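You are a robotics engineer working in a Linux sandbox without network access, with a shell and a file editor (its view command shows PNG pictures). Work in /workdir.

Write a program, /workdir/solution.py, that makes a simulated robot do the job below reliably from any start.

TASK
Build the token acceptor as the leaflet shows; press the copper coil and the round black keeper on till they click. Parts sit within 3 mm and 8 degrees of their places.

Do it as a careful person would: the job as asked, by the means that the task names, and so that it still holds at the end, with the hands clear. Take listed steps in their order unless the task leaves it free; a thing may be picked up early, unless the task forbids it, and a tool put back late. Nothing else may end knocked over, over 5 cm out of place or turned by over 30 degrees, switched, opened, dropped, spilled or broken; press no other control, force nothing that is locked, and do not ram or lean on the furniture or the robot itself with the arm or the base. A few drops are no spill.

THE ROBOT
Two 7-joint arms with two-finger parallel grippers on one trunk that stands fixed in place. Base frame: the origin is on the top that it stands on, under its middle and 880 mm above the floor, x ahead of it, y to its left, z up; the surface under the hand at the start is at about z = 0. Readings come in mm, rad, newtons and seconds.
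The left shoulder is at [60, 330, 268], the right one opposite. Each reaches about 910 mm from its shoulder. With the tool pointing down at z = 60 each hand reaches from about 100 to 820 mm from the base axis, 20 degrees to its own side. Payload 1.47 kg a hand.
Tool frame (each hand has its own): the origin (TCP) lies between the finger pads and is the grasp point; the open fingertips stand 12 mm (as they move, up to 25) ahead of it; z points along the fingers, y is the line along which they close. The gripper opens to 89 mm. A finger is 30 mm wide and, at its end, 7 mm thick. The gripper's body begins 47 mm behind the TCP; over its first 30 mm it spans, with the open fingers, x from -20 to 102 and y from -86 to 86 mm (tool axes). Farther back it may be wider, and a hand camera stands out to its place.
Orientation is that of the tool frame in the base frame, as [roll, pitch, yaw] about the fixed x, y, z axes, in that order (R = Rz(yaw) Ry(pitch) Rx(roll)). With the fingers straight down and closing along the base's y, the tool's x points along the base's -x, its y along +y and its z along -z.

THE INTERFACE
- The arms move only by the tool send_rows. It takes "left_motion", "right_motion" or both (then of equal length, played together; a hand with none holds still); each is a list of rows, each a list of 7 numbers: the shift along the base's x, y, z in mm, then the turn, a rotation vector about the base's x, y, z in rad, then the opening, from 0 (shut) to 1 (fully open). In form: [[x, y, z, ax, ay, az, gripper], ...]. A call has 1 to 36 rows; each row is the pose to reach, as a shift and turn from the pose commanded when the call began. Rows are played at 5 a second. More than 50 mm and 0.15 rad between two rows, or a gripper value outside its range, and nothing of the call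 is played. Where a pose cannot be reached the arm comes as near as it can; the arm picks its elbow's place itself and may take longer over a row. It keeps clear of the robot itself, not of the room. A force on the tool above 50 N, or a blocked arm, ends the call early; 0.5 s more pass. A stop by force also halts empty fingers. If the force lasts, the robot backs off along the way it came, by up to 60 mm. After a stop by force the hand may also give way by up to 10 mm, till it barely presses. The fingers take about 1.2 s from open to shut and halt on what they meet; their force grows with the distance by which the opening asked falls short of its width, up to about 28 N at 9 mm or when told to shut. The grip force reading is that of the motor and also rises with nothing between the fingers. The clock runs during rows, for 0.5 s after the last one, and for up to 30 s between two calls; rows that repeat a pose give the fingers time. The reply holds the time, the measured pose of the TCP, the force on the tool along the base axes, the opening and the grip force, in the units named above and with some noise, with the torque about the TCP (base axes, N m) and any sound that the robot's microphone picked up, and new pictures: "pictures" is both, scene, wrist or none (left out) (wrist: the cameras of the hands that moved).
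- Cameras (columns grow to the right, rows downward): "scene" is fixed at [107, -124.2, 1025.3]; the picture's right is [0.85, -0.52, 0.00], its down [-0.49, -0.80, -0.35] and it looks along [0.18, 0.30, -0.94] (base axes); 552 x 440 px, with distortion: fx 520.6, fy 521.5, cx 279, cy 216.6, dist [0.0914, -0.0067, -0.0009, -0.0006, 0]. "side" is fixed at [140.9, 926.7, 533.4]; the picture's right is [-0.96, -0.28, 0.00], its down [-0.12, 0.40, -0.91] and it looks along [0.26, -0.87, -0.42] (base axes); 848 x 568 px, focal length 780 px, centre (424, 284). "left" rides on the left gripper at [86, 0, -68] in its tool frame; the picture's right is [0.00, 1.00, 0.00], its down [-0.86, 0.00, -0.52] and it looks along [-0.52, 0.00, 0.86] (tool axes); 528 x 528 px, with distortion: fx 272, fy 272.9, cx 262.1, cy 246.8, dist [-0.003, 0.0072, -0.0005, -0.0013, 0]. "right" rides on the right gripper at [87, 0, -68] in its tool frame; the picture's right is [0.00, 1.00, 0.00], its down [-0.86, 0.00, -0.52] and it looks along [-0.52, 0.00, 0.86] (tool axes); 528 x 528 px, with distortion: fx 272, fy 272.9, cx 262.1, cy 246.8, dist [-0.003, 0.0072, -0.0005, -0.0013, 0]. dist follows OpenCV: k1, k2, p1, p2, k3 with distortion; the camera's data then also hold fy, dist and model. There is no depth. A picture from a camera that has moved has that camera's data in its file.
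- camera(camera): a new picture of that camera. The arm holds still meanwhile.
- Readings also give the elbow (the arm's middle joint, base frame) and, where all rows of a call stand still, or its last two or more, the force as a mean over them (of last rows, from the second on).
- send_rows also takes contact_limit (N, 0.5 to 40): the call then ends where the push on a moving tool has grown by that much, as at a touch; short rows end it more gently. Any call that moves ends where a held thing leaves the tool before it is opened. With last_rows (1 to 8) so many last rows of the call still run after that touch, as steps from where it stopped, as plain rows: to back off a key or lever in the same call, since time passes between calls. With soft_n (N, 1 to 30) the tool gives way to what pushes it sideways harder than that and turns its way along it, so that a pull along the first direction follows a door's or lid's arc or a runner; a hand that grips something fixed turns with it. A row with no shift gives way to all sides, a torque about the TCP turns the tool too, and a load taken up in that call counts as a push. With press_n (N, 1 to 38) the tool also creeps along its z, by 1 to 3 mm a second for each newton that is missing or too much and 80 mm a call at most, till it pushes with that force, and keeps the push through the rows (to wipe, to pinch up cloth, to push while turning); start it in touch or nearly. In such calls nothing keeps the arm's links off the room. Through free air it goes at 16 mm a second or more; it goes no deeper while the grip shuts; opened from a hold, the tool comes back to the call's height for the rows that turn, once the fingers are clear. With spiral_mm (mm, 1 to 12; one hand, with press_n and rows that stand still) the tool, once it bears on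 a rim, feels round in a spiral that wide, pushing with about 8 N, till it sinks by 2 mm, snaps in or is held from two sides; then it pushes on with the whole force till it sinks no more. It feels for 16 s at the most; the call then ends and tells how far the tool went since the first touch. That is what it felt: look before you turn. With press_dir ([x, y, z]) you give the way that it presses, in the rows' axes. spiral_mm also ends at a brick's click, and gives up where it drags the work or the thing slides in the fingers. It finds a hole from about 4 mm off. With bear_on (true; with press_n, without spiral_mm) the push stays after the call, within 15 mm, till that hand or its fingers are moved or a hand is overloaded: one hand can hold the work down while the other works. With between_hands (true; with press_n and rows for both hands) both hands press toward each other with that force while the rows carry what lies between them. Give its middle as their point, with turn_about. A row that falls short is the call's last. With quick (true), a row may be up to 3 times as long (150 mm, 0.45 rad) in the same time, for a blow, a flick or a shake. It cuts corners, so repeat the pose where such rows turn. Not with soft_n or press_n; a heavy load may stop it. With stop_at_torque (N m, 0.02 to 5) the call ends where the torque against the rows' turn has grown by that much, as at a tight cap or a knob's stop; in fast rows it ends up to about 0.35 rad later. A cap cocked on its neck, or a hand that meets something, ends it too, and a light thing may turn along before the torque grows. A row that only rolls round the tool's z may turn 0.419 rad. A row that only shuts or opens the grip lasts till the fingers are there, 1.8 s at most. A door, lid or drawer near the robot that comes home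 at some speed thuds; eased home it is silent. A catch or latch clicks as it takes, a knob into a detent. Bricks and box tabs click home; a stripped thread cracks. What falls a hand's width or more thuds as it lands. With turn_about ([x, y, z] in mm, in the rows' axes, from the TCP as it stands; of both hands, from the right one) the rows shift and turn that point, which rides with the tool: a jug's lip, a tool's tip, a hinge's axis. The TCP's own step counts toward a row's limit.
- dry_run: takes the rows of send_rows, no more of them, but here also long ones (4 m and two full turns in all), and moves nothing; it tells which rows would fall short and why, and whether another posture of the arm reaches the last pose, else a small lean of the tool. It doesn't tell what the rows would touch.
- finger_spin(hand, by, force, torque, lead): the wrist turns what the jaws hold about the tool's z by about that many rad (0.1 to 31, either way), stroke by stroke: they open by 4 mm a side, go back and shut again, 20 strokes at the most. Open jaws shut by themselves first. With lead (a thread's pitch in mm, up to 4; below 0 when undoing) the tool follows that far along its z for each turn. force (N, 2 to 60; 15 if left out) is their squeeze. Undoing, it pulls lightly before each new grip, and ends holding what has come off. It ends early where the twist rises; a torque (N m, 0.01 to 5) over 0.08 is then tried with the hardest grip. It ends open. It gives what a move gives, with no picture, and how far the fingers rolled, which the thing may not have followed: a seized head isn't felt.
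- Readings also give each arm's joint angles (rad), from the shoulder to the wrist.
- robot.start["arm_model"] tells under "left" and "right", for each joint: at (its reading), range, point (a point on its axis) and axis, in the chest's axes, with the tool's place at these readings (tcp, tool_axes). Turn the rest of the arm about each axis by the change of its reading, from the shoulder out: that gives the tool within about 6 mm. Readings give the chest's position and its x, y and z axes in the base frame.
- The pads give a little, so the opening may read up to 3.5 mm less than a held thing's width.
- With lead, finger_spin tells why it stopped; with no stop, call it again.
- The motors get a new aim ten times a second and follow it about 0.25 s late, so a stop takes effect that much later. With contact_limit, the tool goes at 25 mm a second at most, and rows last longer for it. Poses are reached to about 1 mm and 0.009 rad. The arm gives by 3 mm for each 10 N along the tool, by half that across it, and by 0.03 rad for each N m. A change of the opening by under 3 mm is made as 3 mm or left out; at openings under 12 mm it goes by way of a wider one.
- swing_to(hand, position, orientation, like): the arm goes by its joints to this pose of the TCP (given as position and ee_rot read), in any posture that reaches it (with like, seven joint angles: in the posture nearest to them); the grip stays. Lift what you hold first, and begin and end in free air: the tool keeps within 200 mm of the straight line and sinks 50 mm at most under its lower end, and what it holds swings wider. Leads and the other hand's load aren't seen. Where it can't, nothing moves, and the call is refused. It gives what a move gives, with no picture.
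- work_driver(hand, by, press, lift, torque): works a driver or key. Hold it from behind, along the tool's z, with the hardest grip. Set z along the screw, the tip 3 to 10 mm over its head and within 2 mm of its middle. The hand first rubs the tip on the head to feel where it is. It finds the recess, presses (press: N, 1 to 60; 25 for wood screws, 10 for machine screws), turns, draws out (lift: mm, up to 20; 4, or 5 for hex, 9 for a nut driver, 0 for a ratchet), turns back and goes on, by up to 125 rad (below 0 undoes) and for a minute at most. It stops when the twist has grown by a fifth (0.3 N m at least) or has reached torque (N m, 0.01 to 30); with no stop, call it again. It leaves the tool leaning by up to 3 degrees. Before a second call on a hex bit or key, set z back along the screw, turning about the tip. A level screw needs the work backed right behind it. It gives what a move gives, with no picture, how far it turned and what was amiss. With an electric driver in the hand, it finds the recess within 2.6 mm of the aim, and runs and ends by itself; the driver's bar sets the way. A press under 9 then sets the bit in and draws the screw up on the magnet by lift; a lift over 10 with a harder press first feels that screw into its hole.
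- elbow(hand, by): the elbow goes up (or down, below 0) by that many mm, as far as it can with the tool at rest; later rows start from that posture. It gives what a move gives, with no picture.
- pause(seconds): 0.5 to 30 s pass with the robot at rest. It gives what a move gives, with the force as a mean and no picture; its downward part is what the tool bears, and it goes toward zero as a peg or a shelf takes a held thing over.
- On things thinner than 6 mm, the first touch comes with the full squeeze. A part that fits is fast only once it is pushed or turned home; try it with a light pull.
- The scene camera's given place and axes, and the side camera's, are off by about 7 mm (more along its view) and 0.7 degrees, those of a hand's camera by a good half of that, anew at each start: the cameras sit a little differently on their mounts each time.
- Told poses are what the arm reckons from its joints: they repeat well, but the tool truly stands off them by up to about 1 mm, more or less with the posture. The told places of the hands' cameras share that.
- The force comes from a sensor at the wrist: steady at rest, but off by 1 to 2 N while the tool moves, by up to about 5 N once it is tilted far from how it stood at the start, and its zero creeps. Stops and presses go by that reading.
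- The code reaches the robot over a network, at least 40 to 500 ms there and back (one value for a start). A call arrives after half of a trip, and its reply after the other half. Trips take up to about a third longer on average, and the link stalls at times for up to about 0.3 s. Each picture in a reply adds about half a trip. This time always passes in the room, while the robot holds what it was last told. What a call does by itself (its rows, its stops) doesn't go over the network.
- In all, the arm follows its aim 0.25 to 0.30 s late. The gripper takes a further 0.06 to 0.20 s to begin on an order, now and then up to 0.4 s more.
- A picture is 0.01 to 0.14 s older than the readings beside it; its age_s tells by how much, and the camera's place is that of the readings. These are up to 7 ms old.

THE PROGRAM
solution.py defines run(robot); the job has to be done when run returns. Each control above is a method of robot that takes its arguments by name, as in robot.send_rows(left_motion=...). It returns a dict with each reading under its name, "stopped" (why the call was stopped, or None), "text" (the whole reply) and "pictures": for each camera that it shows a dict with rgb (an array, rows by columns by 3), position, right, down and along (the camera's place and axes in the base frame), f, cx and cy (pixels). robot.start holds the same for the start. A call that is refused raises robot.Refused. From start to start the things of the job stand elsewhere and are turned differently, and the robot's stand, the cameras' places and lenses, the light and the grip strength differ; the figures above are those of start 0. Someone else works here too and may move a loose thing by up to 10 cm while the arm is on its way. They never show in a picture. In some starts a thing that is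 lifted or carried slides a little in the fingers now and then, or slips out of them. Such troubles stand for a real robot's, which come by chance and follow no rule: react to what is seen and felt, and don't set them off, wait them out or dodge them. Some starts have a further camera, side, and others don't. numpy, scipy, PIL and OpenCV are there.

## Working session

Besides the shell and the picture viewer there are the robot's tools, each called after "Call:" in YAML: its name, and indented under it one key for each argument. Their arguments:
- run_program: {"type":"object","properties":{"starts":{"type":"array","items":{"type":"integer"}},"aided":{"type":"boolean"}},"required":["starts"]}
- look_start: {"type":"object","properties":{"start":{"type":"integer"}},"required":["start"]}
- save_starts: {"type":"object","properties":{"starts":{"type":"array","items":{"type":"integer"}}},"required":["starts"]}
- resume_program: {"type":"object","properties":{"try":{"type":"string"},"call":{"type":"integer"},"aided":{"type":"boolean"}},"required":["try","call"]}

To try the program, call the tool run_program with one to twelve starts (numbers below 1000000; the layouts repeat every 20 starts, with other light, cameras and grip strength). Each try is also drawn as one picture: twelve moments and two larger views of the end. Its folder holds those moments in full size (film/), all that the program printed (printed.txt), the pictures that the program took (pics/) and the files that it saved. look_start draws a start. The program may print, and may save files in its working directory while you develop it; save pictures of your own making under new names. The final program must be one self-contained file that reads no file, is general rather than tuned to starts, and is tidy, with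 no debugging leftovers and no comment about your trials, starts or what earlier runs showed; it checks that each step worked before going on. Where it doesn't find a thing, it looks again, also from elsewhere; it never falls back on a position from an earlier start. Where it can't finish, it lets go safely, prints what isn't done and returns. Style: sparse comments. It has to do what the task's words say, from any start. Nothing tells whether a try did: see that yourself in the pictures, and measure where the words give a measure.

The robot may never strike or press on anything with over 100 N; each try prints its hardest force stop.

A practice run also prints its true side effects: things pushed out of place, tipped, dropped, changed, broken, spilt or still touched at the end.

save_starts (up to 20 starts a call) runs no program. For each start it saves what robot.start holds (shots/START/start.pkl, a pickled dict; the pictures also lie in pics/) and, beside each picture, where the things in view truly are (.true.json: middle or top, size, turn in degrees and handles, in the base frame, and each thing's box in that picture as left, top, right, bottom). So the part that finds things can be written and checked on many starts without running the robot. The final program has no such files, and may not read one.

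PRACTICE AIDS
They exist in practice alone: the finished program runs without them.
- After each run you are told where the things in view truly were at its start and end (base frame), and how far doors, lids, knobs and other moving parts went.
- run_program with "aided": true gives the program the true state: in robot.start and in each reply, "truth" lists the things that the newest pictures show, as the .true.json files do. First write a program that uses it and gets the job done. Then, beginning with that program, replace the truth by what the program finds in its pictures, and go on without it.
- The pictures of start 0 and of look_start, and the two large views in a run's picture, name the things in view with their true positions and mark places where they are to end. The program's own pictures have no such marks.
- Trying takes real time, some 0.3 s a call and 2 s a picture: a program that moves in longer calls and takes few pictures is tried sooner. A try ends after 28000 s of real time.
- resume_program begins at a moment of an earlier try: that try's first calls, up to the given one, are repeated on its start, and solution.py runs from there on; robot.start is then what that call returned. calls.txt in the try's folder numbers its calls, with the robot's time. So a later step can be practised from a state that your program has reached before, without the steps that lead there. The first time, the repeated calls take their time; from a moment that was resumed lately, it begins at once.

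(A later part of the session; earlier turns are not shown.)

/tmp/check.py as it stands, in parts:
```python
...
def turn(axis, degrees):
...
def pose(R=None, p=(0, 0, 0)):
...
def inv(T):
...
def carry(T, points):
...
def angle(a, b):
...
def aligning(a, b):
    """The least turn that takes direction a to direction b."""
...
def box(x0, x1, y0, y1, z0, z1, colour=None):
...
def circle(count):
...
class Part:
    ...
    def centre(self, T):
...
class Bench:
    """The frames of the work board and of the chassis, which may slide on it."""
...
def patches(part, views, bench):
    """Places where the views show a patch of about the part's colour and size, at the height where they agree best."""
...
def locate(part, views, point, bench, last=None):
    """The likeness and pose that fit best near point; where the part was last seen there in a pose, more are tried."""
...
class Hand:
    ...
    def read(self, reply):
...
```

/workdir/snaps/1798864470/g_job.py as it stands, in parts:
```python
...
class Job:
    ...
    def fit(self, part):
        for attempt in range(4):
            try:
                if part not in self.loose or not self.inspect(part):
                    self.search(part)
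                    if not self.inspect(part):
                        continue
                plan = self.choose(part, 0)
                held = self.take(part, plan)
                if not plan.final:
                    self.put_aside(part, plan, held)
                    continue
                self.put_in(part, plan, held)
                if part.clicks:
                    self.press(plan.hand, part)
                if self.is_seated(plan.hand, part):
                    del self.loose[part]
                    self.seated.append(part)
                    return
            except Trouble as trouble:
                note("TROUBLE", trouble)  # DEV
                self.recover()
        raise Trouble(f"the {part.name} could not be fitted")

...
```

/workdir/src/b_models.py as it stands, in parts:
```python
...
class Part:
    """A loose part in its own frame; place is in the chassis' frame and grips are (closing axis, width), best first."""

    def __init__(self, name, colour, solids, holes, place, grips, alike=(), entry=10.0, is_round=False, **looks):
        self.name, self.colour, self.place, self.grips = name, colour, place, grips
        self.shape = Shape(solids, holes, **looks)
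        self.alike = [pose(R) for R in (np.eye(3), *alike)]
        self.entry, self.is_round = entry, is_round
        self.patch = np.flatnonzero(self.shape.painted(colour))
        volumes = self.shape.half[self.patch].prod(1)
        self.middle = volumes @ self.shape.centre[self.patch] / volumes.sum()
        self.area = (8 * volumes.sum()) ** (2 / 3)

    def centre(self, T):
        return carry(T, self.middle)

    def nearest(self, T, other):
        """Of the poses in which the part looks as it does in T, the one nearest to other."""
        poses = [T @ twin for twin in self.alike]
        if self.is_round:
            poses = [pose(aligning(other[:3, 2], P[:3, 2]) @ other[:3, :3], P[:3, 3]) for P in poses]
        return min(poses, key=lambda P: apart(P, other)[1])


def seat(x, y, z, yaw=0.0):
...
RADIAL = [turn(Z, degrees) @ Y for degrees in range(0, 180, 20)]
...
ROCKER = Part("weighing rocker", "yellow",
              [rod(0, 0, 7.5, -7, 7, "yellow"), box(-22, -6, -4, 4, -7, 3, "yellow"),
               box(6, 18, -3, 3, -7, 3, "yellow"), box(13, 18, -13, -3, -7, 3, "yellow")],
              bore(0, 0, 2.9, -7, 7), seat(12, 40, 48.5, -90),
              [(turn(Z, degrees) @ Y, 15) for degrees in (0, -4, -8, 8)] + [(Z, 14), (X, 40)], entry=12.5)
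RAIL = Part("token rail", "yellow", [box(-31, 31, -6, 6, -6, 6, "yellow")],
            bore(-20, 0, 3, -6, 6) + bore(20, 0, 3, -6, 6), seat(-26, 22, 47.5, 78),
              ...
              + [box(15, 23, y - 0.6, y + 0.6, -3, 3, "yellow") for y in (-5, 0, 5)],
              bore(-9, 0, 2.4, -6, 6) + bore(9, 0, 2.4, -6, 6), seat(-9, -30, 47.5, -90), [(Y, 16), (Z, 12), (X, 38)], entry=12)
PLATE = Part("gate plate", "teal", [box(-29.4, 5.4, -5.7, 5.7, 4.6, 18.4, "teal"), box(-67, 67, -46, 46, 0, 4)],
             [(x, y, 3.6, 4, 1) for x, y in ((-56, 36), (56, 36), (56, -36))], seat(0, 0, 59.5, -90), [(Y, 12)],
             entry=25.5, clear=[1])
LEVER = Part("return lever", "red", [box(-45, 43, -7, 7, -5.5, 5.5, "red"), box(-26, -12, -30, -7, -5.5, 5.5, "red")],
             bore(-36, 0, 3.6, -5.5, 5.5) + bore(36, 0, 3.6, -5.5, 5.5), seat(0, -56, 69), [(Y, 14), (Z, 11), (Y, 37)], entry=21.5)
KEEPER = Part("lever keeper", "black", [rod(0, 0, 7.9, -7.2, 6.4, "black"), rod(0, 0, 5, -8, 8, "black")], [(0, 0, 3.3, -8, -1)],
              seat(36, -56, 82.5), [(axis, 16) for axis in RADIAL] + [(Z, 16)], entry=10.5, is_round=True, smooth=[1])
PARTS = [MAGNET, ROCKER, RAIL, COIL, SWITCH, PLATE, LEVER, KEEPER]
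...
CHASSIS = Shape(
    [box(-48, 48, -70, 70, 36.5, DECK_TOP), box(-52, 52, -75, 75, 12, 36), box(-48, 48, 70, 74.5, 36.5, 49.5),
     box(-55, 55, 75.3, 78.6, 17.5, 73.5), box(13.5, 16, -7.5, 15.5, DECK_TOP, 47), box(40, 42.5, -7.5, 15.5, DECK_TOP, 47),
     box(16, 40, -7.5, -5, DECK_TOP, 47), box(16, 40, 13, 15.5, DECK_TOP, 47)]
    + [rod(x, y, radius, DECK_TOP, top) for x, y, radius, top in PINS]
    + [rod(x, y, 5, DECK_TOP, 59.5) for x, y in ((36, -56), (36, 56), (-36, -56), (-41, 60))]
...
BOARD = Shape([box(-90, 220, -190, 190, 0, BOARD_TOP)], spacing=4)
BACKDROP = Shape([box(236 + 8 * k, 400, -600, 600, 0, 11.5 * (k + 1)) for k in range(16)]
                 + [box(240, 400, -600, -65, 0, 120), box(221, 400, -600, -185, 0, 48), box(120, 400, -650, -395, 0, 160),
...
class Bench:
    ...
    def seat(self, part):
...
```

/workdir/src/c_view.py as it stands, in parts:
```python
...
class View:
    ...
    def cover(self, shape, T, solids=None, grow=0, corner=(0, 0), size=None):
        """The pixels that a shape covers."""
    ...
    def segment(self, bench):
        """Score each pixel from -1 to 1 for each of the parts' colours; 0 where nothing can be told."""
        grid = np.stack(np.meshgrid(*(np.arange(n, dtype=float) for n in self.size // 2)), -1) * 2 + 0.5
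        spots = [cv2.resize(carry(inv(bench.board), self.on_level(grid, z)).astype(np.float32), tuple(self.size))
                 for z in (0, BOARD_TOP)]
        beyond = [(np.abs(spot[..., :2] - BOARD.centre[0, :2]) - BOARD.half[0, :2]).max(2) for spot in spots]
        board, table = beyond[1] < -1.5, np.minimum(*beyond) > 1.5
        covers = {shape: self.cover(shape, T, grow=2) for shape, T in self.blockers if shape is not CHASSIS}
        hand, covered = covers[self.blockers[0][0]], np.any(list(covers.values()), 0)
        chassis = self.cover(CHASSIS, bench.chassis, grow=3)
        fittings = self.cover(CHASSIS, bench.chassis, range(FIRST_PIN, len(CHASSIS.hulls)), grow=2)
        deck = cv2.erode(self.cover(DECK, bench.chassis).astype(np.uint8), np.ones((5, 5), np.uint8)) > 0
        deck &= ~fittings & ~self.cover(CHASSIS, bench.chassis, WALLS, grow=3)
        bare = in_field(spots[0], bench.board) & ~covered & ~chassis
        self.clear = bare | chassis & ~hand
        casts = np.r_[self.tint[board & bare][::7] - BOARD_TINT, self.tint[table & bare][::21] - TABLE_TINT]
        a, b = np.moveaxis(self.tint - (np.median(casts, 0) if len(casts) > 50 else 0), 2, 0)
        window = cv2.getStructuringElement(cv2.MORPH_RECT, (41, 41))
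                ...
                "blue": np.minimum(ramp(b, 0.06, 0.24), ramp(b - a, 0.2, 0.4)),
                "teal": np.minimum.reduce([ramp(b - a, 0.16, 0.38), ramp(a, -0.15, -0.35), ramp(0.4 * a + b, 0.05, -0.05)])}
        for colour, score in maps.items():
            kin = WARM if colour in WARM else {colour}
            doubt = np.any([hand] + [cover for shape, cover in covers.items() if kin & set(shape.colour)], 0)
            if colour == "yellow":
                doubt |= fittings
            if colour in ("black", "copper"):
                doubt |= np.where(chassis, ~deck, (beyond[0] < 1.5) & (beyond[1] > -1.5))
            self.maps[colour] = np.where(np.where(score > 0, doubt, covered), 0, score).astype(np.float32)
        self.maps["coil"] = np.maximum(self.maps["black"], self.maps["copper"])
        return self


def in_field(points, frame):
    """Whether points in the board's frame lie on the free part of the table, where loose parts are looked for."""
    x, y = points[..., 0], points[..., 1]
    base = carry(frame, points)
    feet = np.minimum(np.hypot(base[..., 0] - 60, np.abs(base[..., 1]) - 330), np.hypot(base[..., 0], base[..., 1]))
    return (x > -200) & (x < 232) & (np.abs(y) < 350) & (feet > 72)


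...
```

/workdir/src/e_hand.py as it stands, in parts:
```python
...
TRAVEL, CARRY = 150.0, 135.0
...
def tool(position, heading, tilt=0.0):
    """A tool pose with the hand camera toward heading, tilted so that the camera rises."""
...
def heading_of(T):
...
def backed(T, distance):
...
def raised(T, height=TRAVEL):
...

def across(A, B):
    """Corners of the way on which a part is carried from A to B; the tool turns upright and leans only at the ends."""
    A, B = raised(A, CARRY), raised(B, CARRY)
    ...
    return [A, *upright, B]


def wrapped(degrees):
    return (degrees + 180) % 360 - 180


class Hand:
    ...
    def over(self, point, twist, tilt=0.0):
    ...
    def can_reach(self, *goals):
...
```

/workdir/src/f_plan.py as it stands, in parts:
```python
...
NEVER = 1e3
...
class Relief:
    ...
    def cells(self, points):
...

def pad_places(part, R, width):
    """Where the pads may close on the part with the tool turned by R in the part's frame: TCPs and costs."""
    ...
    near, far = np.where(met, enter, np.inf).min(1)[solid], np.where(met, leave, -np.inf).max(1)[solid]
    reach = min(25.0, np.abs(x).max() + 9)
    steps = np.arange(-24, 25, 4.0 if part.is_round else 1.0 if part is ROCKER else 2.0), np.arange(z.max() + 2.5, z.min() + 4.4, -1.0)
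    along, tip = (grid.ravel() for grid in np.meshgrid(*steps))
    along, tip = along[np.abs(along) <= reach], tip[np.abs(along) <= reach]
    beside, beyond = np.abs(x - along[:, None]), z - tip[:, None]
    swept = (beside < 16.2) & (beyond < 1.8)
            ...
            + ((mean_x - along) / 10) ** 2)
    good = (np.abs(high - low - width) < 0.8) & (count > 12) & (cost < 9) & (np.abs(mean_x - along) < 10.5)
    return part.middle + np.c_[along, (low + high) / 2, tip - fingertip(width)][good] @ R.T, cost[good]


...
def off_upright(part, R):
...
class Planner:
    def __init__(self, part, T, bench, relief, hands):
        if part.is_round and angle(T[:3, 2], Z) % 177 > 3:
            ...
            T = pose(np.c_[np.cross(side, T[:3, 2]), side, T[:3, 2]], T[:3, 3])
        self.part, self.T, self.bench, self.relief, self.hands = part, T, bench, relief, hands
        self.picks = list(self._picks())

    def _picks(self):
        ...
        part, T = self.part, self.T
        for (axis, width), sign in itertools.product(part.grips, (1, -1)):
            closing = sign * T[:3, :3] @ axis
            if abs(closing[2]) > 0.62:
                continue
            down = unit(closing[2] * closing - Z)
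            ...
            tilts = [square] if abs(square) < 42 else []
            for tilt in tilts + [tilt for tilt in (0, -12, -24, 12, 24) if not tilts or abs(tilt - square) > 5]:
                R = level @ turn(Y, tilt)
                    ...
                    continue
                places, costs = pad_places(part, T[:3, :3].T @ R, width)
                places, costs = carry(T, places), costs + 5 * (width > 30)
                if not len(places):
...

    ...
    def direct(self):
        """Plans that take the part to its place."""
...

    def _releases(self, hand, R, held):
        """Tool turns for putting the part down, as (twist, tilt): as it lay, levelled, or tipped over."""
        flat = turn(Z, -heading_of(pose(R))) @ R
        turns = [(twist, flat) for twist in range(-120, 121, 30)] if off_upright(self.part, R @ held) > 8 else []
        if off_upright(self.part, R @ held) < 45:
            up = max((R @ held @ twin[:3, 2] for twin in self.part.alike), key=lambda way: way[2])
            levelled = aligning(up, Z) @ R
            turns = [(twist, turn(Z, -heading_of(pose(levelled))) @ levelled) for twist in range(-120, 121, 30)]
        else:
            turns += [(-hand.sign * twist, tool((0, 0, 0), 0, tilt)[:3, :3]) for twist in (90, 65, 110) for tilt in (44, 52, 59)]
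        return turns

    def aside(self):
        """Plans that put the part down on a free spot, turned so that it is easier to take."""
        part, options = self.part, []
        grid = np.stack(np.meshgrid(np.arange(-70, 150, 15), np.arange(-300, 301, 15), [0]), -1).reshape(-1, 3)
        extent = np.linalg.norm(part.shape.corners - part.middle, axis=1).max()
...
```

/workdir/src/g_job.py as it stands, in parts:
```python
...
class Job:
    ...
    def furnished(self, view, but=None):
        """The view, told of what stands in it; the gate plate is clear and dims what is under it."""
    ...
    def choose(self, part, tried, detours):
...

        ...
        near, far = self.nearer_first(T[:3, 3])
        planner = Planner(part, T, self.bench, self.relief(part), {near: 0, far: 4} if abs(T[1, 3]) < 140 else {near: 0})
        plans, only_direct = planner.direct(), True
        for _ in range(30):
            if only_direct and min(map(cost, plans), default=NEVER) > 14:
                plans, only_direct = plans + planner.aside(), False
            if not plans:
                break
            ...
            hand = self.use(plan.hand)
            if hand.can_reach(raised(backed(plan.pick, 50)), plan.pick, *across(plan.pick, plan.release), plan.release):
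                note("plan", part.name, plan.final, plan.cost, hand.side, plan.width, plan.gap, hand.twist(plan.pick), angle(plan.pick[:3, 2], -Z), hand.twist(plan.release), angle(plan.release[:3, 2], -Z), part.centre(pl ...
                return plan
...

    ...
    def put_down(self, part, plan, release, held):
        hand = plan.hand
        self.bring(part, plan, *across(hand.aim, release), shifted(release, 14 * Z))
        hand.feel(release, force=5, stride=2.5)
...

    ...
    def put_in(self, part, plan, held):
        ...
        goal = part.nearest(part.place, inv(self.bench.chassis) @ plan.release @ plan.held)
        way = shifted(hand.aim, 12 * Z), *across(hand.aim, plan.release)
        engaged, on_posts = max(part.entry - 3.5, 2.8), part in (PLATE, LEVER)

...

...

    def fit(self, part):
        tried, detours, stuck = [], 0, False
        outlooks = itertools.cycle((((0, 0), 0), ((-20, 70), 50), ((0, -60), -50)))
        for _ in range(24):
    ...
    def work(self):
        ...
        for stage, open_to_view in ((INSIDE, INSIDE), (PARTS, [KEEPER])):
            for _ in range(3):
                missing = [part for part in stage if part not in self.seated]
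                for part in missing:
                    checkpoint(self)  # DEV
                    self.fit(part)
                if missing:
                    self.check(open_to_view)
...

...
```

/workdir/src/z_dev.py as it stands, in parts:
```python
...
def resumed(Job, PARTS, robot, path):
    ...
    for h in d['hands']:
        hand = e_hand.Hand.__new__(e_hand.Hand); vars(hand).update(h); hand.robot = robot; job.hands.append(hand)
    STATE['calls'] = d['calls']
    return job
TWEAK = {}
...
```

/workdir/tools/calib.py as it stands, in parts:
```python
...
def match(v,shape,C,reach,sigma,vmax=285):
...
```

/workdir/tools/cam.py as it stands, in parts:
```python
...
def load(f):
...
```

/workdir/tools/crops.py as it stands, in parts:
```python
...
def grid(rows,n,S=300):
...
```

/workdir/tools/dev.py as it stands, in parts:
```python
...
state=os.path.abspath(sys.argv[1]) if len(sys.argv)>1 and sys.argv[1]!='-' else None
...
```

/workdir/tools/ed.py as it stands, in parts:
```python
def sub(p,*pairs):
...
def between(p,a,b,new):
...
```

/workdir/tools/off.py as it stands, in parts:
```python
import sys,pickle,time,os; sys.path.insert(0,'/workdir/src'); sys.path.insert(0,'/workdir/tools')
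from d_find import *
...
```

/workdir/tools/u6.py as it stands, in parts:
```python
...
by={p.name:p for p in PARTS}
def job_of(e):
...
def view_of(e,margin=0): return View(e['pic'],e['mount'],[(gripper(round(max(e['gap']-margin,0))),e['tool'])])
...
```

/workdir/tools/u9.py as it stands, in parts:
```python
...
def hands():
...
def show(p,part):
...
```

View /workdir/out/a1.png

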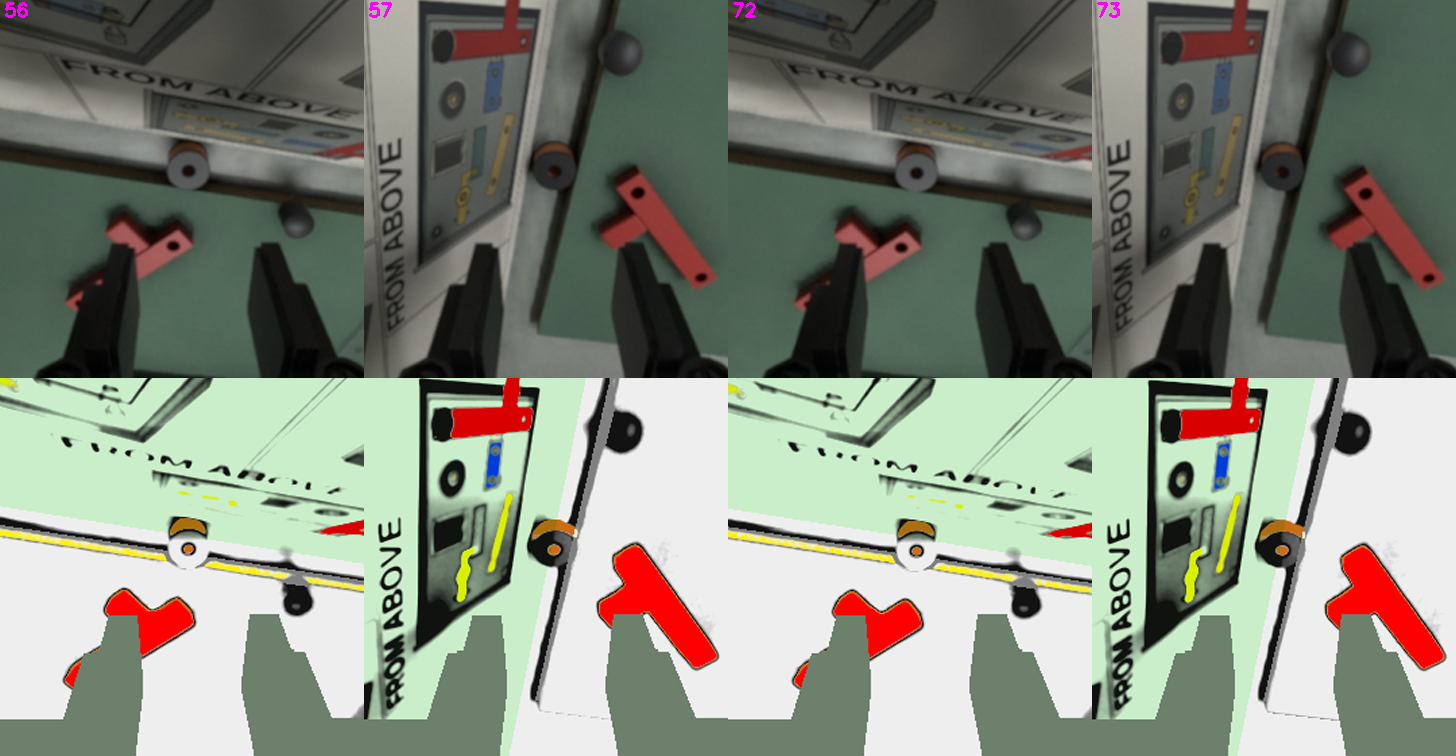

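View /workdir/out/a.png

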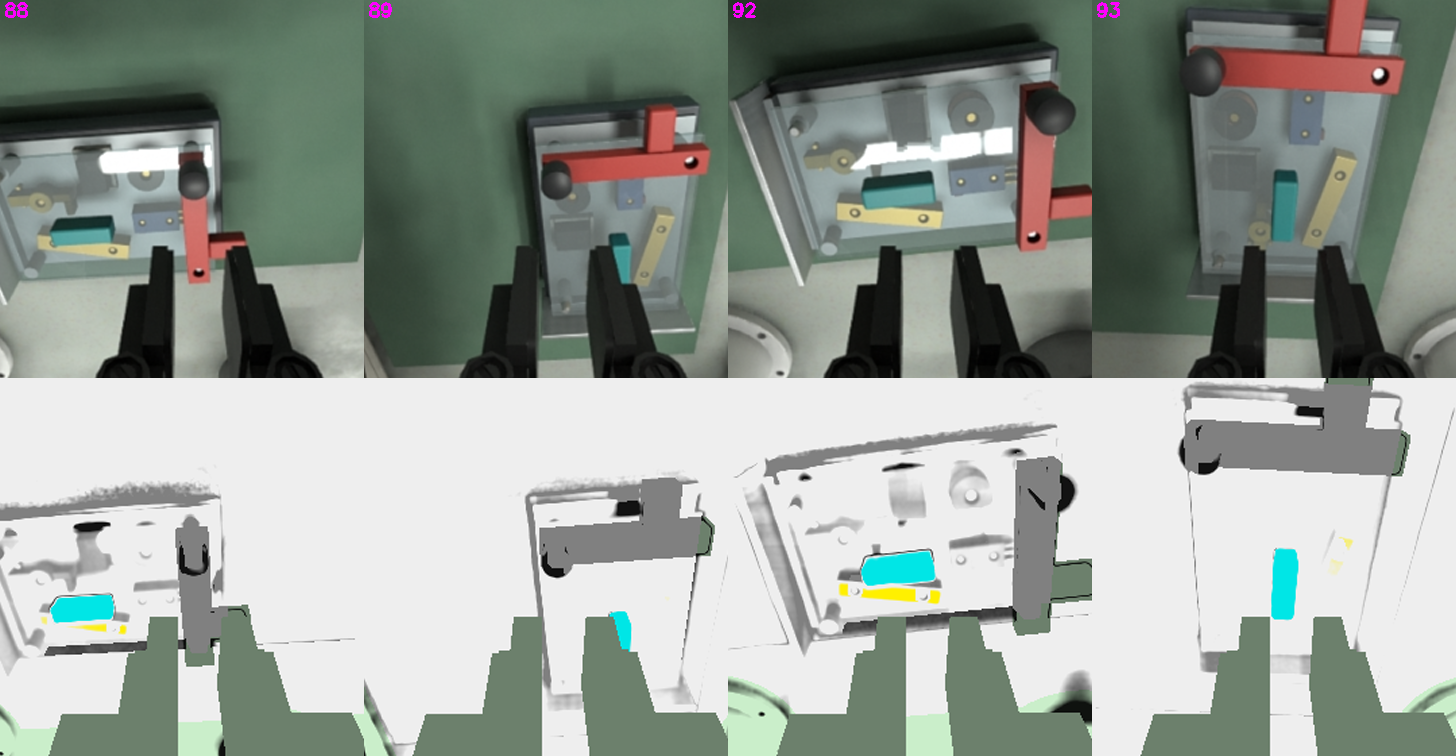

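```bash
cd /workdir && cp -r src snaps/src_v1 && cat tools/ed.py && cat > /tmp/e1.py <<'E'
import sys; sys.path.insert(0,'/workdir/tools')
from ed import *
sub('/workdir/src/c_view.py',
("""        covers = {shape: self.cover(shape, T, grow=2) for shape, T in self.blockers if shape is not CHASSIS}
""","""        covers = {shape: self.cover(shape, T, grow=2) for shape, T in self.blockers if shape is not CHASSIS}
        lever = covers.pop(LEVER.shape, False)
"""),
("np.where(chassis, ~deck, (beyond[0] < 1.5) & (beyond[1] > -1.5))","np.where(chassis, ~(deck | lever), (beyond[0] < 1.5) & (beyond[1] > -1.5))"),
("(x < 232) & (np.abs(y) < 350)","(x < np.where(y > -185, 243, 218)) & (np.abs(y) < 350)"))
sub('/workdir/src/b_models.py',
('''    """A loose part in its own frame; place is in the chassis' frame and grips are (closing axis, width), best first."""

    def __init__(self, name, colour, solids, holes, place, grips, alike=(), entry=10.0, is_round=False, **looks):
        self.name, self.colour, self.place, self.grips = name, colour, place, grips
''','''    """A loose part in its own frame; place is in the chassis' frame.

    Grips are (closing axis, width); pinches are poorer ones, good only for getting the part out of a corner.
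    """

    def __init__(self, name, colour, solids, holes, place, grips, pinches=(), alike=(), entry=10.0, is_round=False, **looks):
        self.name, self.colour, self.place, self.grips, self.pinches = name, colour, place, grips, pinches
'''),
("+ [(Z, 14), (X, 40)], entry=12.5)","+ [(Z, 14), (X, 40)],\n              [(Y, 16), (Y, 8), (Y, 6), (X, 5), (Z, 10)] + [(axis, 15) for axis in RADIAL[1:]], entry=12.5)"),
("seat(-9, -30, 47.5, -90), [(Y, 16), (Z, 12), (X, 38)], entry=12)","seat(-9, -30, 47.5, -90),\n              [(Y, 16), (Z, 12), (X, 38)], [(Y, 19)], entry=12)"),
("[(Y, 12)],\n             entry=25.5","[(Y, 12)],\n             [(X, 35), (Z, 4)], entry=25.5"),
("seat(0, -56, 69), [(Y, 14), (Z, 11), (Y, 37)], entry=21.5)","seat(0, -56, 69),\n             [(Y, 14), (Z, 11), (Y, 37)], [(X, 14)], entry=21.5)"),
("box(236 + 8 * k, 400","box(240 + 8 * k, 400"))
sub('/workdir/src/f_plan.py',
("def pad_places(part, R, width):","def pad_places(part, R, width, rough):"),
("""    good = (np.abs(high - low - width) < 0.8) & (count > 12) & (cost < 9) & (np.abs(mean_x - along) < 10.5)
""","""    least, dearest, off_middle = (6, 45, 13) if rough else (12, 9, 10.5)
    good = (np.abs(high - low - width) < 0.8) & (count > least) & (cost < dearest) & (np.abs(mean_x - along) < off_middle)
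"""),
("""    reach = min(25.0, np.abs(x).max() + 9)
    steps = np.arange(-24, 25, 4.0 if part.is_round else 1.0 if part is ROCKER else 2.0), np.arange(z.max() + 2.5, z.min() + 4.4, -1.0)
    along, tip = (grid.ravel() for grid in np.meshgrid(*steps))
    along, tip = along[np.abs(along) <= reach], tip[np.abs(along) <= reach]
""","""    step = 1.0 if part is ROCKER and not rough else 4.0 if part is PLATE and rough or part.is_round and not rough else 2.0
    along = np.arange(-52, 53, step)
    along = along[np.abs(along) <= (np.abs(x).max() + 12 if rough else min(24, np.abs(x).max() + 9))]
    along, tip = (grid.ravel() for grid in np.meshgrid(along, np.arange(z.max() + 2.5, z.min() + 4.4, -1.0)[-30:]))
"""),
("    def __init__(self, part, T, bench, relief, hands):","    def __init__(self, part, T, bench, relief, hands, rough=False):"),
("self.relief, self.hands = part, T, bench, relief, hands\n","self.relief, self.hands, self.rough = part, T, bench, relief, hands, rough\n"),
("""        for (axis, width), sign in itertools.product(part.grips, (1, -1)):
            closing = sign * T[:3, :3] @ axis
            if abs(closing[2]) > 0.62:
""","""        leans = (0, -12, -24, 12, 24) + (-36, -48, 36, 48) * self.rough
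        for (axis, width), sign in itertools.product([*part.grips, *part.pinches * self.rough], (1, -1)):
            closing = sign * T[:3, :3] @ axis
            if abs(closing[2]) > (0.75 if self.rough else 0.62):
"""),
("for tilt in (0, -12, -24, 12, 24) if not tilts","for tilt in leans if not tilts"),
("pad_places(part, T[:3, :3].T @ R, width)","pad_places(part, T[:3, :3].T @ R, width, self.rough)"))
E
python /tmp/e1.py && cd tools && export OMP_NUM_THREADS=1 OPENBLAS_NUM_THREADS=1 && cat > u15.py <<'E'
from u6 import *
# u15.py RUN n part : replay an inspection from views n-1,n around the true place
for spec in sys.argv[1:]:
    run,n,name=spec.split(':'); n=int(n); part=[p for p in PARTS if name in p.name][0]
    e,e0=[pickle.load(open(f'/workdir/runs/{run}/views/{k:03d}.pkl','rb')) for k in (n,n-1)]
    j=job_of(e); vs=[j.furnished(view_of(x)).segment(j.bench) for x in (e,e0)]; tr=e['truth'][part.name]; point=np.array(tr['centre'])
    spots=[s for s in patches(part,vs,j.bench) if np.linalg.norm((s-point)[:2])<25]
    if not spots: print(spec,'gone'); continue
    s,T=locate(part,vs,min(spots,key=lambda s:np.linalg.norm(s-point)),j.bench,e['loose'].get(part.name))
    print(spec,spots,'%.2f'%s,T[:3,3],T[2,:3],point)
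E
python u15.py 019_start15:89:keeper 019_start15:93:keeper 019_start17:57:coil 019_start17:63:coil 019_start17:73:coil
```

```text
def sub(p,*pairs):
    s=open(p).read()
    for a,b in pairs:
        assert s.count(a)>=1,(p,a); s=s.replace(a,b)
    open(p,'w').write(s)
def between(p,a,b,new):
    s=open(p).read(); i=s.index(a); j=s.index(b,i) if b else len(s); open(p,'w').write(s[:i]+new+s[j:])
019_start15:89:keeper [array([293.18,  64.88,  82.5 ])] 0.82 [291.13  64.04  82.92] [0.01 0.   1.  ] [291.  64.  84.]
019_start15:93:keeper [array([292.25,  63.59,  82.5 ])] 0.74 [291.48  63.6   83.46] [ 0.   -0.01  1.  ] [291.  64.  84.]
019_start17:57:coil [array([488.21,  29.77,   7.  ])] 0.75 [486.91  31.35   7.66] [0. 0. 1.] [487.  32.   8.]
019_start17:63:coil [array([488.38,  30.23,   7.  ])] 0.75 [486.81  31.31   7.43] [ 0.  0. -1.] [487.  32.   8.]
019_start17:73:coil [array([486.88,  26.  ,   7.  ])] 0.75 [487.07  31.08   7.29] [0. 0. 1.] [487.  32.   8.]
```

```bash
cd /workdir && sed -i 's/-1.0)\[-30:\]))/-1.0)[-40:]))/' src/f_plan.py && cd tools && cat > mc.py <<'E'
from u9 import *
from scipy.optimize import minimize
# mc.py seed count : random resting poses; which have no plan
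def rest(part,relief,xy,rng,face=None):
    pts=part.shape.edges[0]; com=part.middle if part is not PLATE else np.array([0,0,3.])
    R0=turn(Z,rng.uniform(0,360))@aligning([Z,Z,Z,-Z,Y,-Y][rng.integers(1 if part is PLATE else 6)],Z)
    def at(x):
        R=Rotation.from_rotvec([x[0],x[1],0]).as_matrix()@R0; p=(pts-com)@R.T+np.r_[xy,0]
        return R,(relief.top.ravel()[relief.cells(p)]-p[:,2]).max()
    x=np.zeros(2); h=at(x)[1]
    for step in (0.05,0.02,0.008):
        for _ in range(60):
            c=[(at(x+step*d[:2])[1],tuple(x+step*d[:2])) for d in circle(12)]; b=min(c)
            if b[0]<h-1e-3: h,x=b[0],np.array(b[1])
            else: break
    R,h=at(x); return pose(R,np.r_[xy,h]-R@com)
if __name__=='__main__':
    rng=np.random.default_rng(int(sys.argv[1])); L,R=hands(); bad=[]
    for i in range(int(sys.argv[2])):
        part=PARTS[i%8]; j=g_job.Job.__new__(g_job.Job); j.bench=Bench(seat(255,rng.choice([-80,-30,20,70,120]),0)); j.seated=PARTS[:i%8]; j.loose={}
        zone=rng.choice(['deck','deck','side','gutter'] if part is not PLATE else ['deck','side'])
        xy={'deck':lambda:rng.uniform([-46,-68],[46,68]),'side':lambda:rng.uniform([-80,-100],[80,105]),'gutter':lambda:rng.uniform([205,-180],[236,190])}[zone]()
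        relief=j.relief(part); T=rest(part,relief,xy+j.bench.board[:2,3],rng)
        hs={L:0,R:0} if abs(T[1,3])<140 else {L if T[1,3]>0 else R:0}
        t=time.time(); pl=Planner(part,T,j.bench,relief,hs); d=pl.direct(); a=[] if d else pl.aside(); r=[]; t1=time.time()
        if not d and not a: r=Planner(part,T,j.bench,relief,hs,True).aside()
        best=(d or a or r or [None])[0]
        print(i,part.name,zone,carry(inv(j.bench.board),part.centre(T)).round(),'tilt %d'%angle(T[:3,2],Z),'D' if d else 'A' if a else 'ROUGH' if r else 'NONE','%.0f w%d'%(best.cost,best.width) if best else '','%.0f+%.0fs'%(t1-t,time.time()-t1),flush=True)
        if not d and not a: bad.append((i,part.name,T,j.bench.board)); pickle.dump(bad,open(f'/workdir/out/bad{sys.argv[1]}.pkl','wb'))
E
export OMP_NUM_THREADS=1 OPENBLAS_NUM_THREADS=1; (timeout 560 python mc.py 1 120 > ../out/mc1.txt 2>&1 &) ; timeout 560 python mc.py 2 120 > ../out/mc2.txt 2>&1; sleep 5; cat ../out/mc1.txt ../out/mc2.txt | wc -l; grep -h "ROUGH\|NONE\|Error" ../out/mc1.txt ../out/mc2.txt
```

```text
214
1 weighing rocker gutter [231. -29.  24.] tilt 18 ROUGH 5 w15 5+13s
23 lever keeper gutter [225. 120.  10.] tilt 26 ROUGH 17 w16 2+19s
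28 credit switch side [-62. -58.  32.] tilt 50 ROUGH 44 w19 0+17s
33 weighing rocker gutter [ 221. -125.   19.] tilt 102 NONE  4+11s
46 return lever gutter [228.  43.  22.] tilt 44 ROUGH 9 w14 0+46s
52 credit switch side [-8. 96. 18.] tilt 0 ROUGH 18 w38 0+2s
60 credit switch side [ 41. -31.  59.] tilt 51 ROUGH 16 w38 1+9s
70 return lever gutter [224. -87.  18.] tilt 0 ROUGH 9 w14 2+9s
79 lever keeper gutter [221. -68.  13.] tilt 47 ROUGH 13 w16 3+30s
82 token rail gutter [ 226. -121.   18.] tilt 179 ROUGH 20 w62 2+9s
1 weighing rocker gutter [ 211. -160.   21.] tilt 89 NONE  4+8s
5 gate plate side [-22.  89.  60.] tilt 25 ROUGH 13 w35 0+1s
24 slug magnet side [10. 58. 49.] tilt 0 NONE  1+4s
32 slug magnet gutter [ 226. -104.   17.] tilt 28 ROUGH 16 w22 4+11s
68 credit switch side [17. 88. 25.] tilt 90 ROUGH 55 w38 3+7s
71 lever keeper gutter [ 229. -132.    8.] tilt 0 NONE  2+15s
76 credit switch gutter [232. -28.  16.] tilt 8 NONE  2+8s
78 return lever side [-57. -38.  40.] tilt 78 ROUGH 14 w14 4+21s
98 token rail gutter [231. 125.   6.] tilt 0 ROUGH 19 w62 2+7s
99 lockout coil gutter [ 225. -170.   19.] tilt 7 NONE  5+34s
114 token rail gutter [ 224. -152.   26.] tilt 15 NONE  3+11s
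```

```bash
cd /workdir && cat > /tmp/e2.py <<'E'
import sys; sys.path.insert(0,'/workdir/tools')
from ed import *
between('/workdir/src/e_hand.py',"def across(A, B):","def wrapped(",'''def across(A, B, hanging):
    """Corners of the way on which points are carried from A to B; the tool turns upright and leans only at the ends."""
    height = np.clip(95 - min((hanging @ T[2, :3]).min() for T in (A, B)), CARRY, 175)
    A, B = raised(A, height), raised(B, height)
    upright = [tool(T[:3, 3], heading_of(T)) for T in (A, B) if angle(T[:3, 2], -Z) > 30]
    return [A, *upright, B]


''')
between('/workdir/src/f_plan.py',"    def _releases(self, hand, R, held):","    def aside(self):",'''    def _releases(self, hand, R, held):
        """Tool turns for putting the part down, as (twist, lean): levelled, as it lay, or tipped over."""
        def all_round(R):
            return [(twist, turn(Z, -heading_of(pose(R))) @ R) for twist in range(-120, 121, 30)]

        up = max((R @ held @ twin[:3, 2] for twin in self.part.alike), key=lambda way: way[2])
        if self.rough:
            levelling = Rotation.from_matrix(aligning(up, Z)).as_rotvec()
            turns = Rotation.from_rotvec(np.outer(np.linspace(1, 0, 11), levelling)).as_matrix() @ R
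            return all_round(min(turns, key=lambda R: max(angle(R[:, 2], -Z), 46)))
        if angle(up, Z) < 45:
            return all_round(aligning(up, Z) @ R)
        return all_round(R) + [(-hand.sign * twist, tool((0, 0, 0), 0, tilt)[:3, :3])
                               for twist in (90, 65, 110) for tilt in (44, 52, 59)]

''')
sub('/workdir/src/f_plan.py',("costs + 5 * (width > 30)","costs + 5 * (width > 30) + 10 * self.rough"))
sub('/workdir/src/g_job.py',
("""        planner = Planner(part, T, self.bench, self.relief(part), {near: 0, far: 4} if abs(T[1, 3]) < 140 else {near: 0})
        plans, only_direct = planner.direct(), True
        for _ in range(30):
            if only_direct and min(map(cost, plans), default=NEVER) > 14:
                plans, only_direct = plans + planner.aside(), False
""","""        scene = part, T, self.bench, self.relief(part), {near: 0, far: 4} if abs(T[1, 3]) < 140 else {near: 0}
        planner = Planner(*scene)
        plans, reserves = planner.direct(), [(14, planner.aside), (60, lambda: Planner(*scene, rough=True).aside())]
        for _ in range(30):
            while reserves and min(map(cost, plans), default=NEVER) > reserves[0][0]:
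                plans += reserves.pop(0)[1]()
"""),
("""            if hand.can_reach(raised(backed(plan.pick, 50)), plan.pick, *across(plan.pick, plan.release), plan.release):
""","""            way = across(plan.pick, plan.release, carry(plan.held, part.shape.corners))
            if hand.can_reach(raised(backed(plan.pick, 50)), plan.pick, *way, plan.release):
"""),
("*across(hand.aim, release), shifted","*across(hand.aim, release, carry(held, part.shape.corners)), shifted"),
("*across(hand.aim, plan.release)\n","*across(hand.aim, plan.release, carry(held, part.shape.corners))\n"),
("""    def fit(self, part):
        tried, detours, stuck = [], 0, False
""","""    def fit(self, part, stuck):
        \"\"\"Get the part into its place from wherever it is; one that is stuck is taken out even if it looks right.\"\"\"
        tried, detours = [], 0
"""),
("""            for _ in range(3):
                missing""","""            for attempt in range(4):
                missing"""),
("self.fit(part)\n","self.fit(part, attempt > 1)\n"))
E
python /tmp/e2.py && cd tools && cat > u16.py <<'E'
from u9 import *
for spec in sys.argv[1:]:
    run,n,name=spec.split(':'); e=pickle.load(open(f'/workdir/runs/{run}/views/{int(n):03d}.pkl','rb'))
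    part=[p for p in PARTS if name in p.name][0]
    j=job_of(e); j.loose={by[n]:T for n,T in e['loose'].items()}; L,R=hands(); T=j.loose[part]; print(spec,T[:3,3],T[2,:3])
    t=time.time(); pl=Planner(part,T,j.bench,j.relief(part),{L:0,R:0},True)
    for p in pl.aside()[:8:2]: show(p,part); print('   left off upright %.0f'%off_upright(part,(p.release@p.held)[:3,:3]),part.centre(p.held),across(p.pick,p.release,carry(p.held,part.shape.corners))[0][2,3])
    print(time.time()-t)
E
export OMP_NUM_THREADS=1 OPENBLAS_NUM_THREADS=1; python u16.py 019_start16:29:rocker 019_start17:75:coil 019_start18:91:plate; ls ../runs/019_start1[5678]/state*
```

```text
019_start16:29:rocker [276.4  -29.98  56.21] [ 0.37 -0.07  0.93]
ASIDE 17.5 left w16 g31 pick tw-60 lean22 fold328 rel tw-27 lean0 [360. 153.  27.]
   left off upright 0 [-24.    -4.29  19.49] 136.21015917895556
ASIDE 17.6 left w16 g31 pick tw-60 lean22 fold328 rel tw-27 lean0 [361. 168.  27.]
   left off upright 0 [-24.    -4.29  19.49] 136.21015917895556
ASIDE 17.8 left w16 g31 pick tw-60 lean22 fold328 rel tw-56 lean0 [347. 151.  27.]
   left off upright 0 [-24.    -4.29  19.49] 136.21015917895556
ASIDE 17.8 left w16 g31 pick tw-60 lean22 fold328 rel tw-56 lean0 [348. 166.  27.]
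   left off upright 0 [-24.    -4.29  19.49] 136.21015917895556
8.837447166442871
019_start17:75:coil [487.06  31.08   7.29] [0. 0. 1.]
ASIDE 22.4 left w22 g37 pick tw38 lean48 fold331 rel tw0 lean47 [327. 111.  48.]
   left off upright 0 [-14.     0.    26.46] 135.0
ASIDE 22.5 left w22 g37 pick tw38 lean48 fold331 rel tw-30 lean47 [331. 114.  48.]
   left off upright 0 [-14.     0.    26.46] 135.0
ASIDE 22.7 left w22 g37 pick tw38 lean48 fold331 rel tw-61 lean47 [337. 115.  48.]
   left off upright 0 [-14.     0.    26.46] 135.0
ASIDE 22.9 left w22 g37 pick tw38 lean48 fold331 rel tw-91 lean47 [327. 113.  48.]
   left off upright 0 [-14.     0.    26.46] 135.0
17.3774573802948
019_start18:91:plate [ 308.88 -127.05   55.13] [ 0.   -0.93  0.38]
ASIDE 20.9 left w35 g50 pick tw43 lean24 fold540 rel tw60 lean43 [347. 217.  34.]
   left off upright 0 [-12.     0.    19.32] 154.78993158585502
ASIDE 21.1 left w35 g50 pick tw43 lean24 fold540 rel tw60 lean43 [332. 217.  34.]
   left off upright 0 [-12.     0.    19.32] 154.78993158585502
ASIDE 21.2 left w35 g50 pick tw43 lean24 fold540 rel tw90 lean43 [349. 215.  34.]
   left off upright 0 [-12.     0.    19.32] 154.78993158585502
ASIDE 21.4 left w35 g50 pick tw43 lean24 fold540 rel tw90 lean43 [334. 215.  34.]
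   left off upright 0 [-12.     0.    19.32] 154.78993158585502
10.97179913520813
../runs/019_start15/state122.pkl
../runs/019_start15/state150.pkl
../runs/019_start15/state178.pkl
../runs/019_start15/state221.pkl
../runs/019_start15/state25.pkl
../runs/019_start15/state320.pkl
../runs/019_start15/state46.pkl
../runs/019_start15/state84.pkl
../runs/019_start16/state25.pkl
../runs/019_start16/state62.pkl
../runs/019_start17/state101.pkl
../runs/019_start17/state124.pkl
../runs/019_start17/state25.pkl
../runs/019_start17/state47.pkl
../runs/019_start18/state139.pkl
../runs/019_start18/state188.pkl
../runs/019_start18/state216.pkl
../runs/019_start18/state249.pkl
../runs/019_start18/state25.pkl
../runs/019_start18/state263.pkl
../runs/019_start18/state272.pkl
../runs/019_start18/state59.pkl
```

```bash
cd /workdir && cat tools/dev.py; for s in 15 16 17 18; do echo == $s; grep -n "dropped" runs/019_start$s/log.txt | tail -2 | cut -c1-100; done; sed -n '/^\(13[89]\|14[0-2]\) /p' runs/019_start17/calls.txt; sed -n '/^\(28[2-9]\) /p' runs/019_start18/calls.txt;  sed -n '/^\(33[3-9]\) /p' runs/019_start15/calls.txt; grep -v "^$" runs/019_start16/log.txt | sed -n '20,44p' | cut -c1-110
```

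```text
import sys, shutil, os, glob, time
# usage: dev.py [state file]; freezes src into a snapshot and points solution.py at it
snap='/workdir/snaps/%d'%time.time(); os.makedirs(snap)
for f in glob.glob('/workdir/src/*.py'): shutil.copy(f,snap)
state=os.path.abspath(sys.argv[1]) if len(sys.argv)>1 and sys.argv[1]!='-' else None
tweak=sys.argv[2] if len(sys.argv)>2 else '{}'
open('/workdir/solution.py','w').write(f'''import os, sys
os.environ["OMP_NUM_THREADS"]=os.environ["OPENBLAS_NUM_THREADS"]="1"
sys.path.insert(0, "{snap}")
import g_job, z_dev
def run(robot):
    robot = z_dev.Spy(robot); z_dev.TWEAK.update({tweak})
    if {state!r}:
        job = z_dev.resumed(g_job.Job, g_job.PARTS, robot, {state!r})
        g_job.Job = lambda robot: job
    g_job.run(robot)
''')
== 15
146:333 803s p87 TROUBLE (dropped on purpose) lever keeper [290.7  64.7 124.1]
147:335 806s p87 TROUBLE dropped
== 16
36:92 225s p25 TROUBLE (dropped on purpose) weighing rocker [269.8 -30.1 134.6]
37:94 228s p25 TROUBLE dropped
== 17
45:136 307s p37 TROUBLE (dropped on purpose) lockout coil [302.8 -21.9 134.9]
46:138 310s p37 TROUBLE dropped
== 18
149:282 723s p85 TROUBLE (dropped on purpose) gate plate [ 311.1 -100.4  135.3]
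150:284 726s p85 TROUBLE dropped
138 309.7 s send_rows
139 311.4 s send_rows
140 312.6 s send_rows
141 315.8 s swing_to
142 318.5 s swing_to
282 723.0 s send_rows
283 724.5 s send_rows
284 726.3 s send_rows
285 728.1 s send_rows
286 729.7 s send_rows
287 732.9 s swing_to
288 735.8 s swing_to
289 736.1 s camera
333 803.4 s send_rows
334 804.9 s send_rows
335 806.5 s send_rows
336 808.4 s send_rows
337 810.2 s send_rows
338 813.1 s swing_to
339 816.0 s swing_to
59 136s p18 frame 0.72 [0.1 0.1 0.3][ 0. -0.  0.]
59 136s p18 seated slug magnet 0.73 [-0.   0.1  0. ][ 3.1 -0.9 -4.8]
62 143s p19 frame 0.75 [-0.1  0.1  0. ][0.1 0.  0. ]
62 143s p19 seated slug magnet 0.78 [0.2 0.4 0.2][-0.4 -1.2  0.6]
62 143s p19 checkpoint
69 157s p21 inspect weighing rocker 0.79 ([378.98 122.6    7.11] [ 0.16 -0.99  0.01])
70 157s p21 plan weighing rocker False 21.10 left 40 55.00 117.87 9.10 -67.54 59.00 [-8.    1.73 22.37]
73 170s p22 pregrasp 0.91 [ 0.  -0.3 -0. ][-0.   0.   0.1]
74 175s p22 at pick [-0.2 -0.   0.3][ 0.2 -0.  -0.2] None
75 176s p22 grip 40.00 40
79 191s p22 put down [ 0.1 -0.2  0.1][-0.  0. -0.] None
86 207s p24 inspect weighing rocker 1.03 ([351.03 176.8    6.77] [-0. -0.  1.])
87 207s p24 plan weighing rocker True 7.60 left 15 30.00 21.81 0.09 142.48 0.00 [-2.   -0.74 24.48]
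89 214s p25 pregrasp 1.04 [-0.3 -0.  -0. ][ 0.  -0.  -0.1]
90 219s p25 at pick [ 0.2 -0.2  0.1][-0.2 -0.  -0.1] None
91 220s p25 grip 14.80 15
92 225s p25 TROUBLE (dropped on purpose) weighing rocker [269.8 -30.1 134.6]
94 228s p25 TROUBLE dropped
101 241s p27 inspect weighing rocker 0.85 ([276.4  -29.98  56.21] [ 0.37 -0.07  0.93])
101 241s p27 TROUBLE no way was found to take the weighing rocker
106 255s p29 inspect weighing rocker 0.85 ([276.53 -29.89  55.95] [ 0.37 -0.07  0.93])
106 255s p29 TROUBLE no way was found to take the weighing rocker
111 269s p31 inspect weighing rocker 0.84 ([276.65 -29.88  56.34] [ 0.37 -0.06  0.93])
111 269s p31 TROUBLE no way was found to take the weighing rocker
116 284s p33 inspect weighing rocker 0.83 ([276.71 -29.81  56.6 ] [ 0.38 -0.07  0.92])
```

```bash
cd /workdir && python - <<'E'
import sys; sys.path.insert(0,'tools')
from ed import *
sub('src/z_dev.py',("job.hands.append(hand)\n","job.hands.append(hand)\n        if d.get('reread'): hand.read(robot.start); hand.aim = hand.now; hand.opening = hand.gap / 88.7\n"))
E
cat > tools/mk.py <<'E'
import sys,pickle,glob,re,os
# mk.py RUN view : a state for resuming just after that view was taken; writes the dev solution
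run,n=sys.argv[1],int(sys.argv[2]); e=pickle.load(open(f'/workdir/runs/{run}/views/{n:03d}.pkl','rb'))
first=min(int(l.split()[0]) for l in open(f'/workdir/runs/{run}/log.txt') if re.match(r'\d+ \d+s p\d+',l))
texts=[l.split() for l in open(f'/workdir/runs/{run}/texts.txt') if l.startswith('--- ')]
call=[int(t[1]) for t in texts if t[2]=='camera'][n-1]
k=max(c for c in (int(re.findall(r'state(\d+)',f)[0]) for f in glob.glob(f'/workdir/runs/{run}/state*.pkl')) if c<=call)
d=pickle.load(open(f'/workdir/runs/{run}/state{k}.pkl','rb')); d.update(loose=e['loose'],seated=e['seated'],chassis=e['chassis'],calls=call,reread=True)
path=f'/workdir/out/st_{run}_{call}.pkl'; pickle.dump(d,open(path,'wb')); print('resume at call',call)
os.system(f'python /workdir/tools/dev.py {path} "{sys.argv[3] if len(sys.argv)>3 else {}}"')
E
python tools/mk.py 019_start18 87
```

```text
resume at call 291
```

Call:
resume_program:
  try: "019_start18"
  call: 291
  aided: true

```text
start 18: the program ran to its end; ended at 975 s after 82 calls; force stops 0; side effects: none; picture: runs/021_start18/film.png
truly, at the start (base frame, mm): token rail middle [152.0, -5.0, 14.0], turned 55.0 degrees; slug magnet middle [175.0, -215.0, 20.0], turned -146.0 degrees; weighing rocker middle [323.0, 136.0, 10.0], turned -28.0 degrees; credit switch middle [271.0, -196.0, 18.0], turned -129.0 degrees; gate plate middle [412.0, -170.0, 22.0], turned -94.0 degrees; return lever middle [381.0, -40.0, 18.0], turned -149.0 degrees; lockout coil middle [274.0, 134.0, 8.0], turned 52.0 degrees; lever keeper middle [339.0, -151.0, 20.0], turned -6.0 degrees; order card middle [445.0, -60.0, 541.0], turned -180.0 degrees; bag of socks middle [550.0, 113.0, 549.0]; token acceptor chassis middle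 [255.0, -78.0, 49.0], turned -90.0 degrees; ink pad middle [605.0, -185.0, 548.0], turned -90.0 degrees; clothes peg jaw middle [574.0, -30.0, 549.0], turned to -0.0 degrees (shut 0.0, open 16.0); clothes peg middle [581.0, -34.0, 549.0], turned -91.0 degrees; clothes peg jaw middle [595.0, -31.0, 549.0], turned to -0.0 degrees (shut 0.0, open 16.0); token acceptor work board middle [320.0, -80.0, 6.0], turned -90.0 degrees
truly, at the end (base frame, mm): token rail middle [229.0, -57.0, 47.0], turned 78.0 degrees; slug magnet middle [283.0, -76.0, 49.0], turned -89.0 degrees; weighing rocker middle [265.0, -38.0, 48.0], turned -84.0 degrees; credit switch middle [245.0, -114.0, 47.0], turned -91.0 degrees; gate plate middle [256.0, -80.0, 69.0], turned -90.0 degrees; return lever middle [254.0, -148.0, 69.0], turned -90.0 degrees; lockout coil middle [282.0, -108.0, 49.0], turned 65.0 degrees; lever keeper middle [291.0, -136.0, 82.0], turned 21.0 degrees; weighing tray middle [230.0, 620.0, 6.0], turned -90.0 degrees; wash card middle [230.0, -630.0, 1.0], turned -175.0 degrees; wash card middle [360.0, -620.0, 1.0], turned -98.0 degrees; ticket printer switch middle [460.0, -612.0, 78.0], turned to 40.0 degrees (shut 0.0, open 40.0); print key middle [502.0, -570.0, 98.0], slid to -0.0 (shut 0.0, open 3.0); sealer time dial middle [526.0, 430.0, 27.0], turned to -0.0 degrees (shut 0.0, open 180.0); token counter switch middle [485.0, -323.0, 29.0], turned to -0.0 degrees (shut 0.0, open 40.0); counter zero key middle [492.0, -288.0, 33.0], slid to -0.0 (shut 0.0, open 3.0)
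truly, parts that move: clothes peg jaw turns from 0 (shut) to 16 (open) degrees: -0 at the start, -0 to -0 on the way, -0 at the end; clothes peg jaw turns from 0 (shut) to 16 (open) degrees: -0 at the start, -0 to -0 on the way, -0 at the end; sealer time dial turns from 0 (shut) to 180 (open) degrees: -0 at the start, -0 to -0 on the way, -0 at the end; sealer arm turns from 0 (shut) to 20 (open) degrees: -0 at the start, -0 to -0 on the way, -0 at the end; clothes peg jaw turns from 0 (shut) to 16 (open) degrees: -0 at the start, -0 to -0 on the way, -0 at the end; counter zero key slides from 0 (shut) to 3 (open) mm: -0 at the start, -0 to -0 on the way, -0 at the end; token counter switch turns from 0 (shut) to 40 (open) degrees: -0 at the start, -0 to -0 on the way, -0 at the end; token counter weighing pan slides from -2 (shut) to 24 (open) mm: 0 at the start, 0 to 0 on the way, 0 at the end
The token acceptor is built.
```

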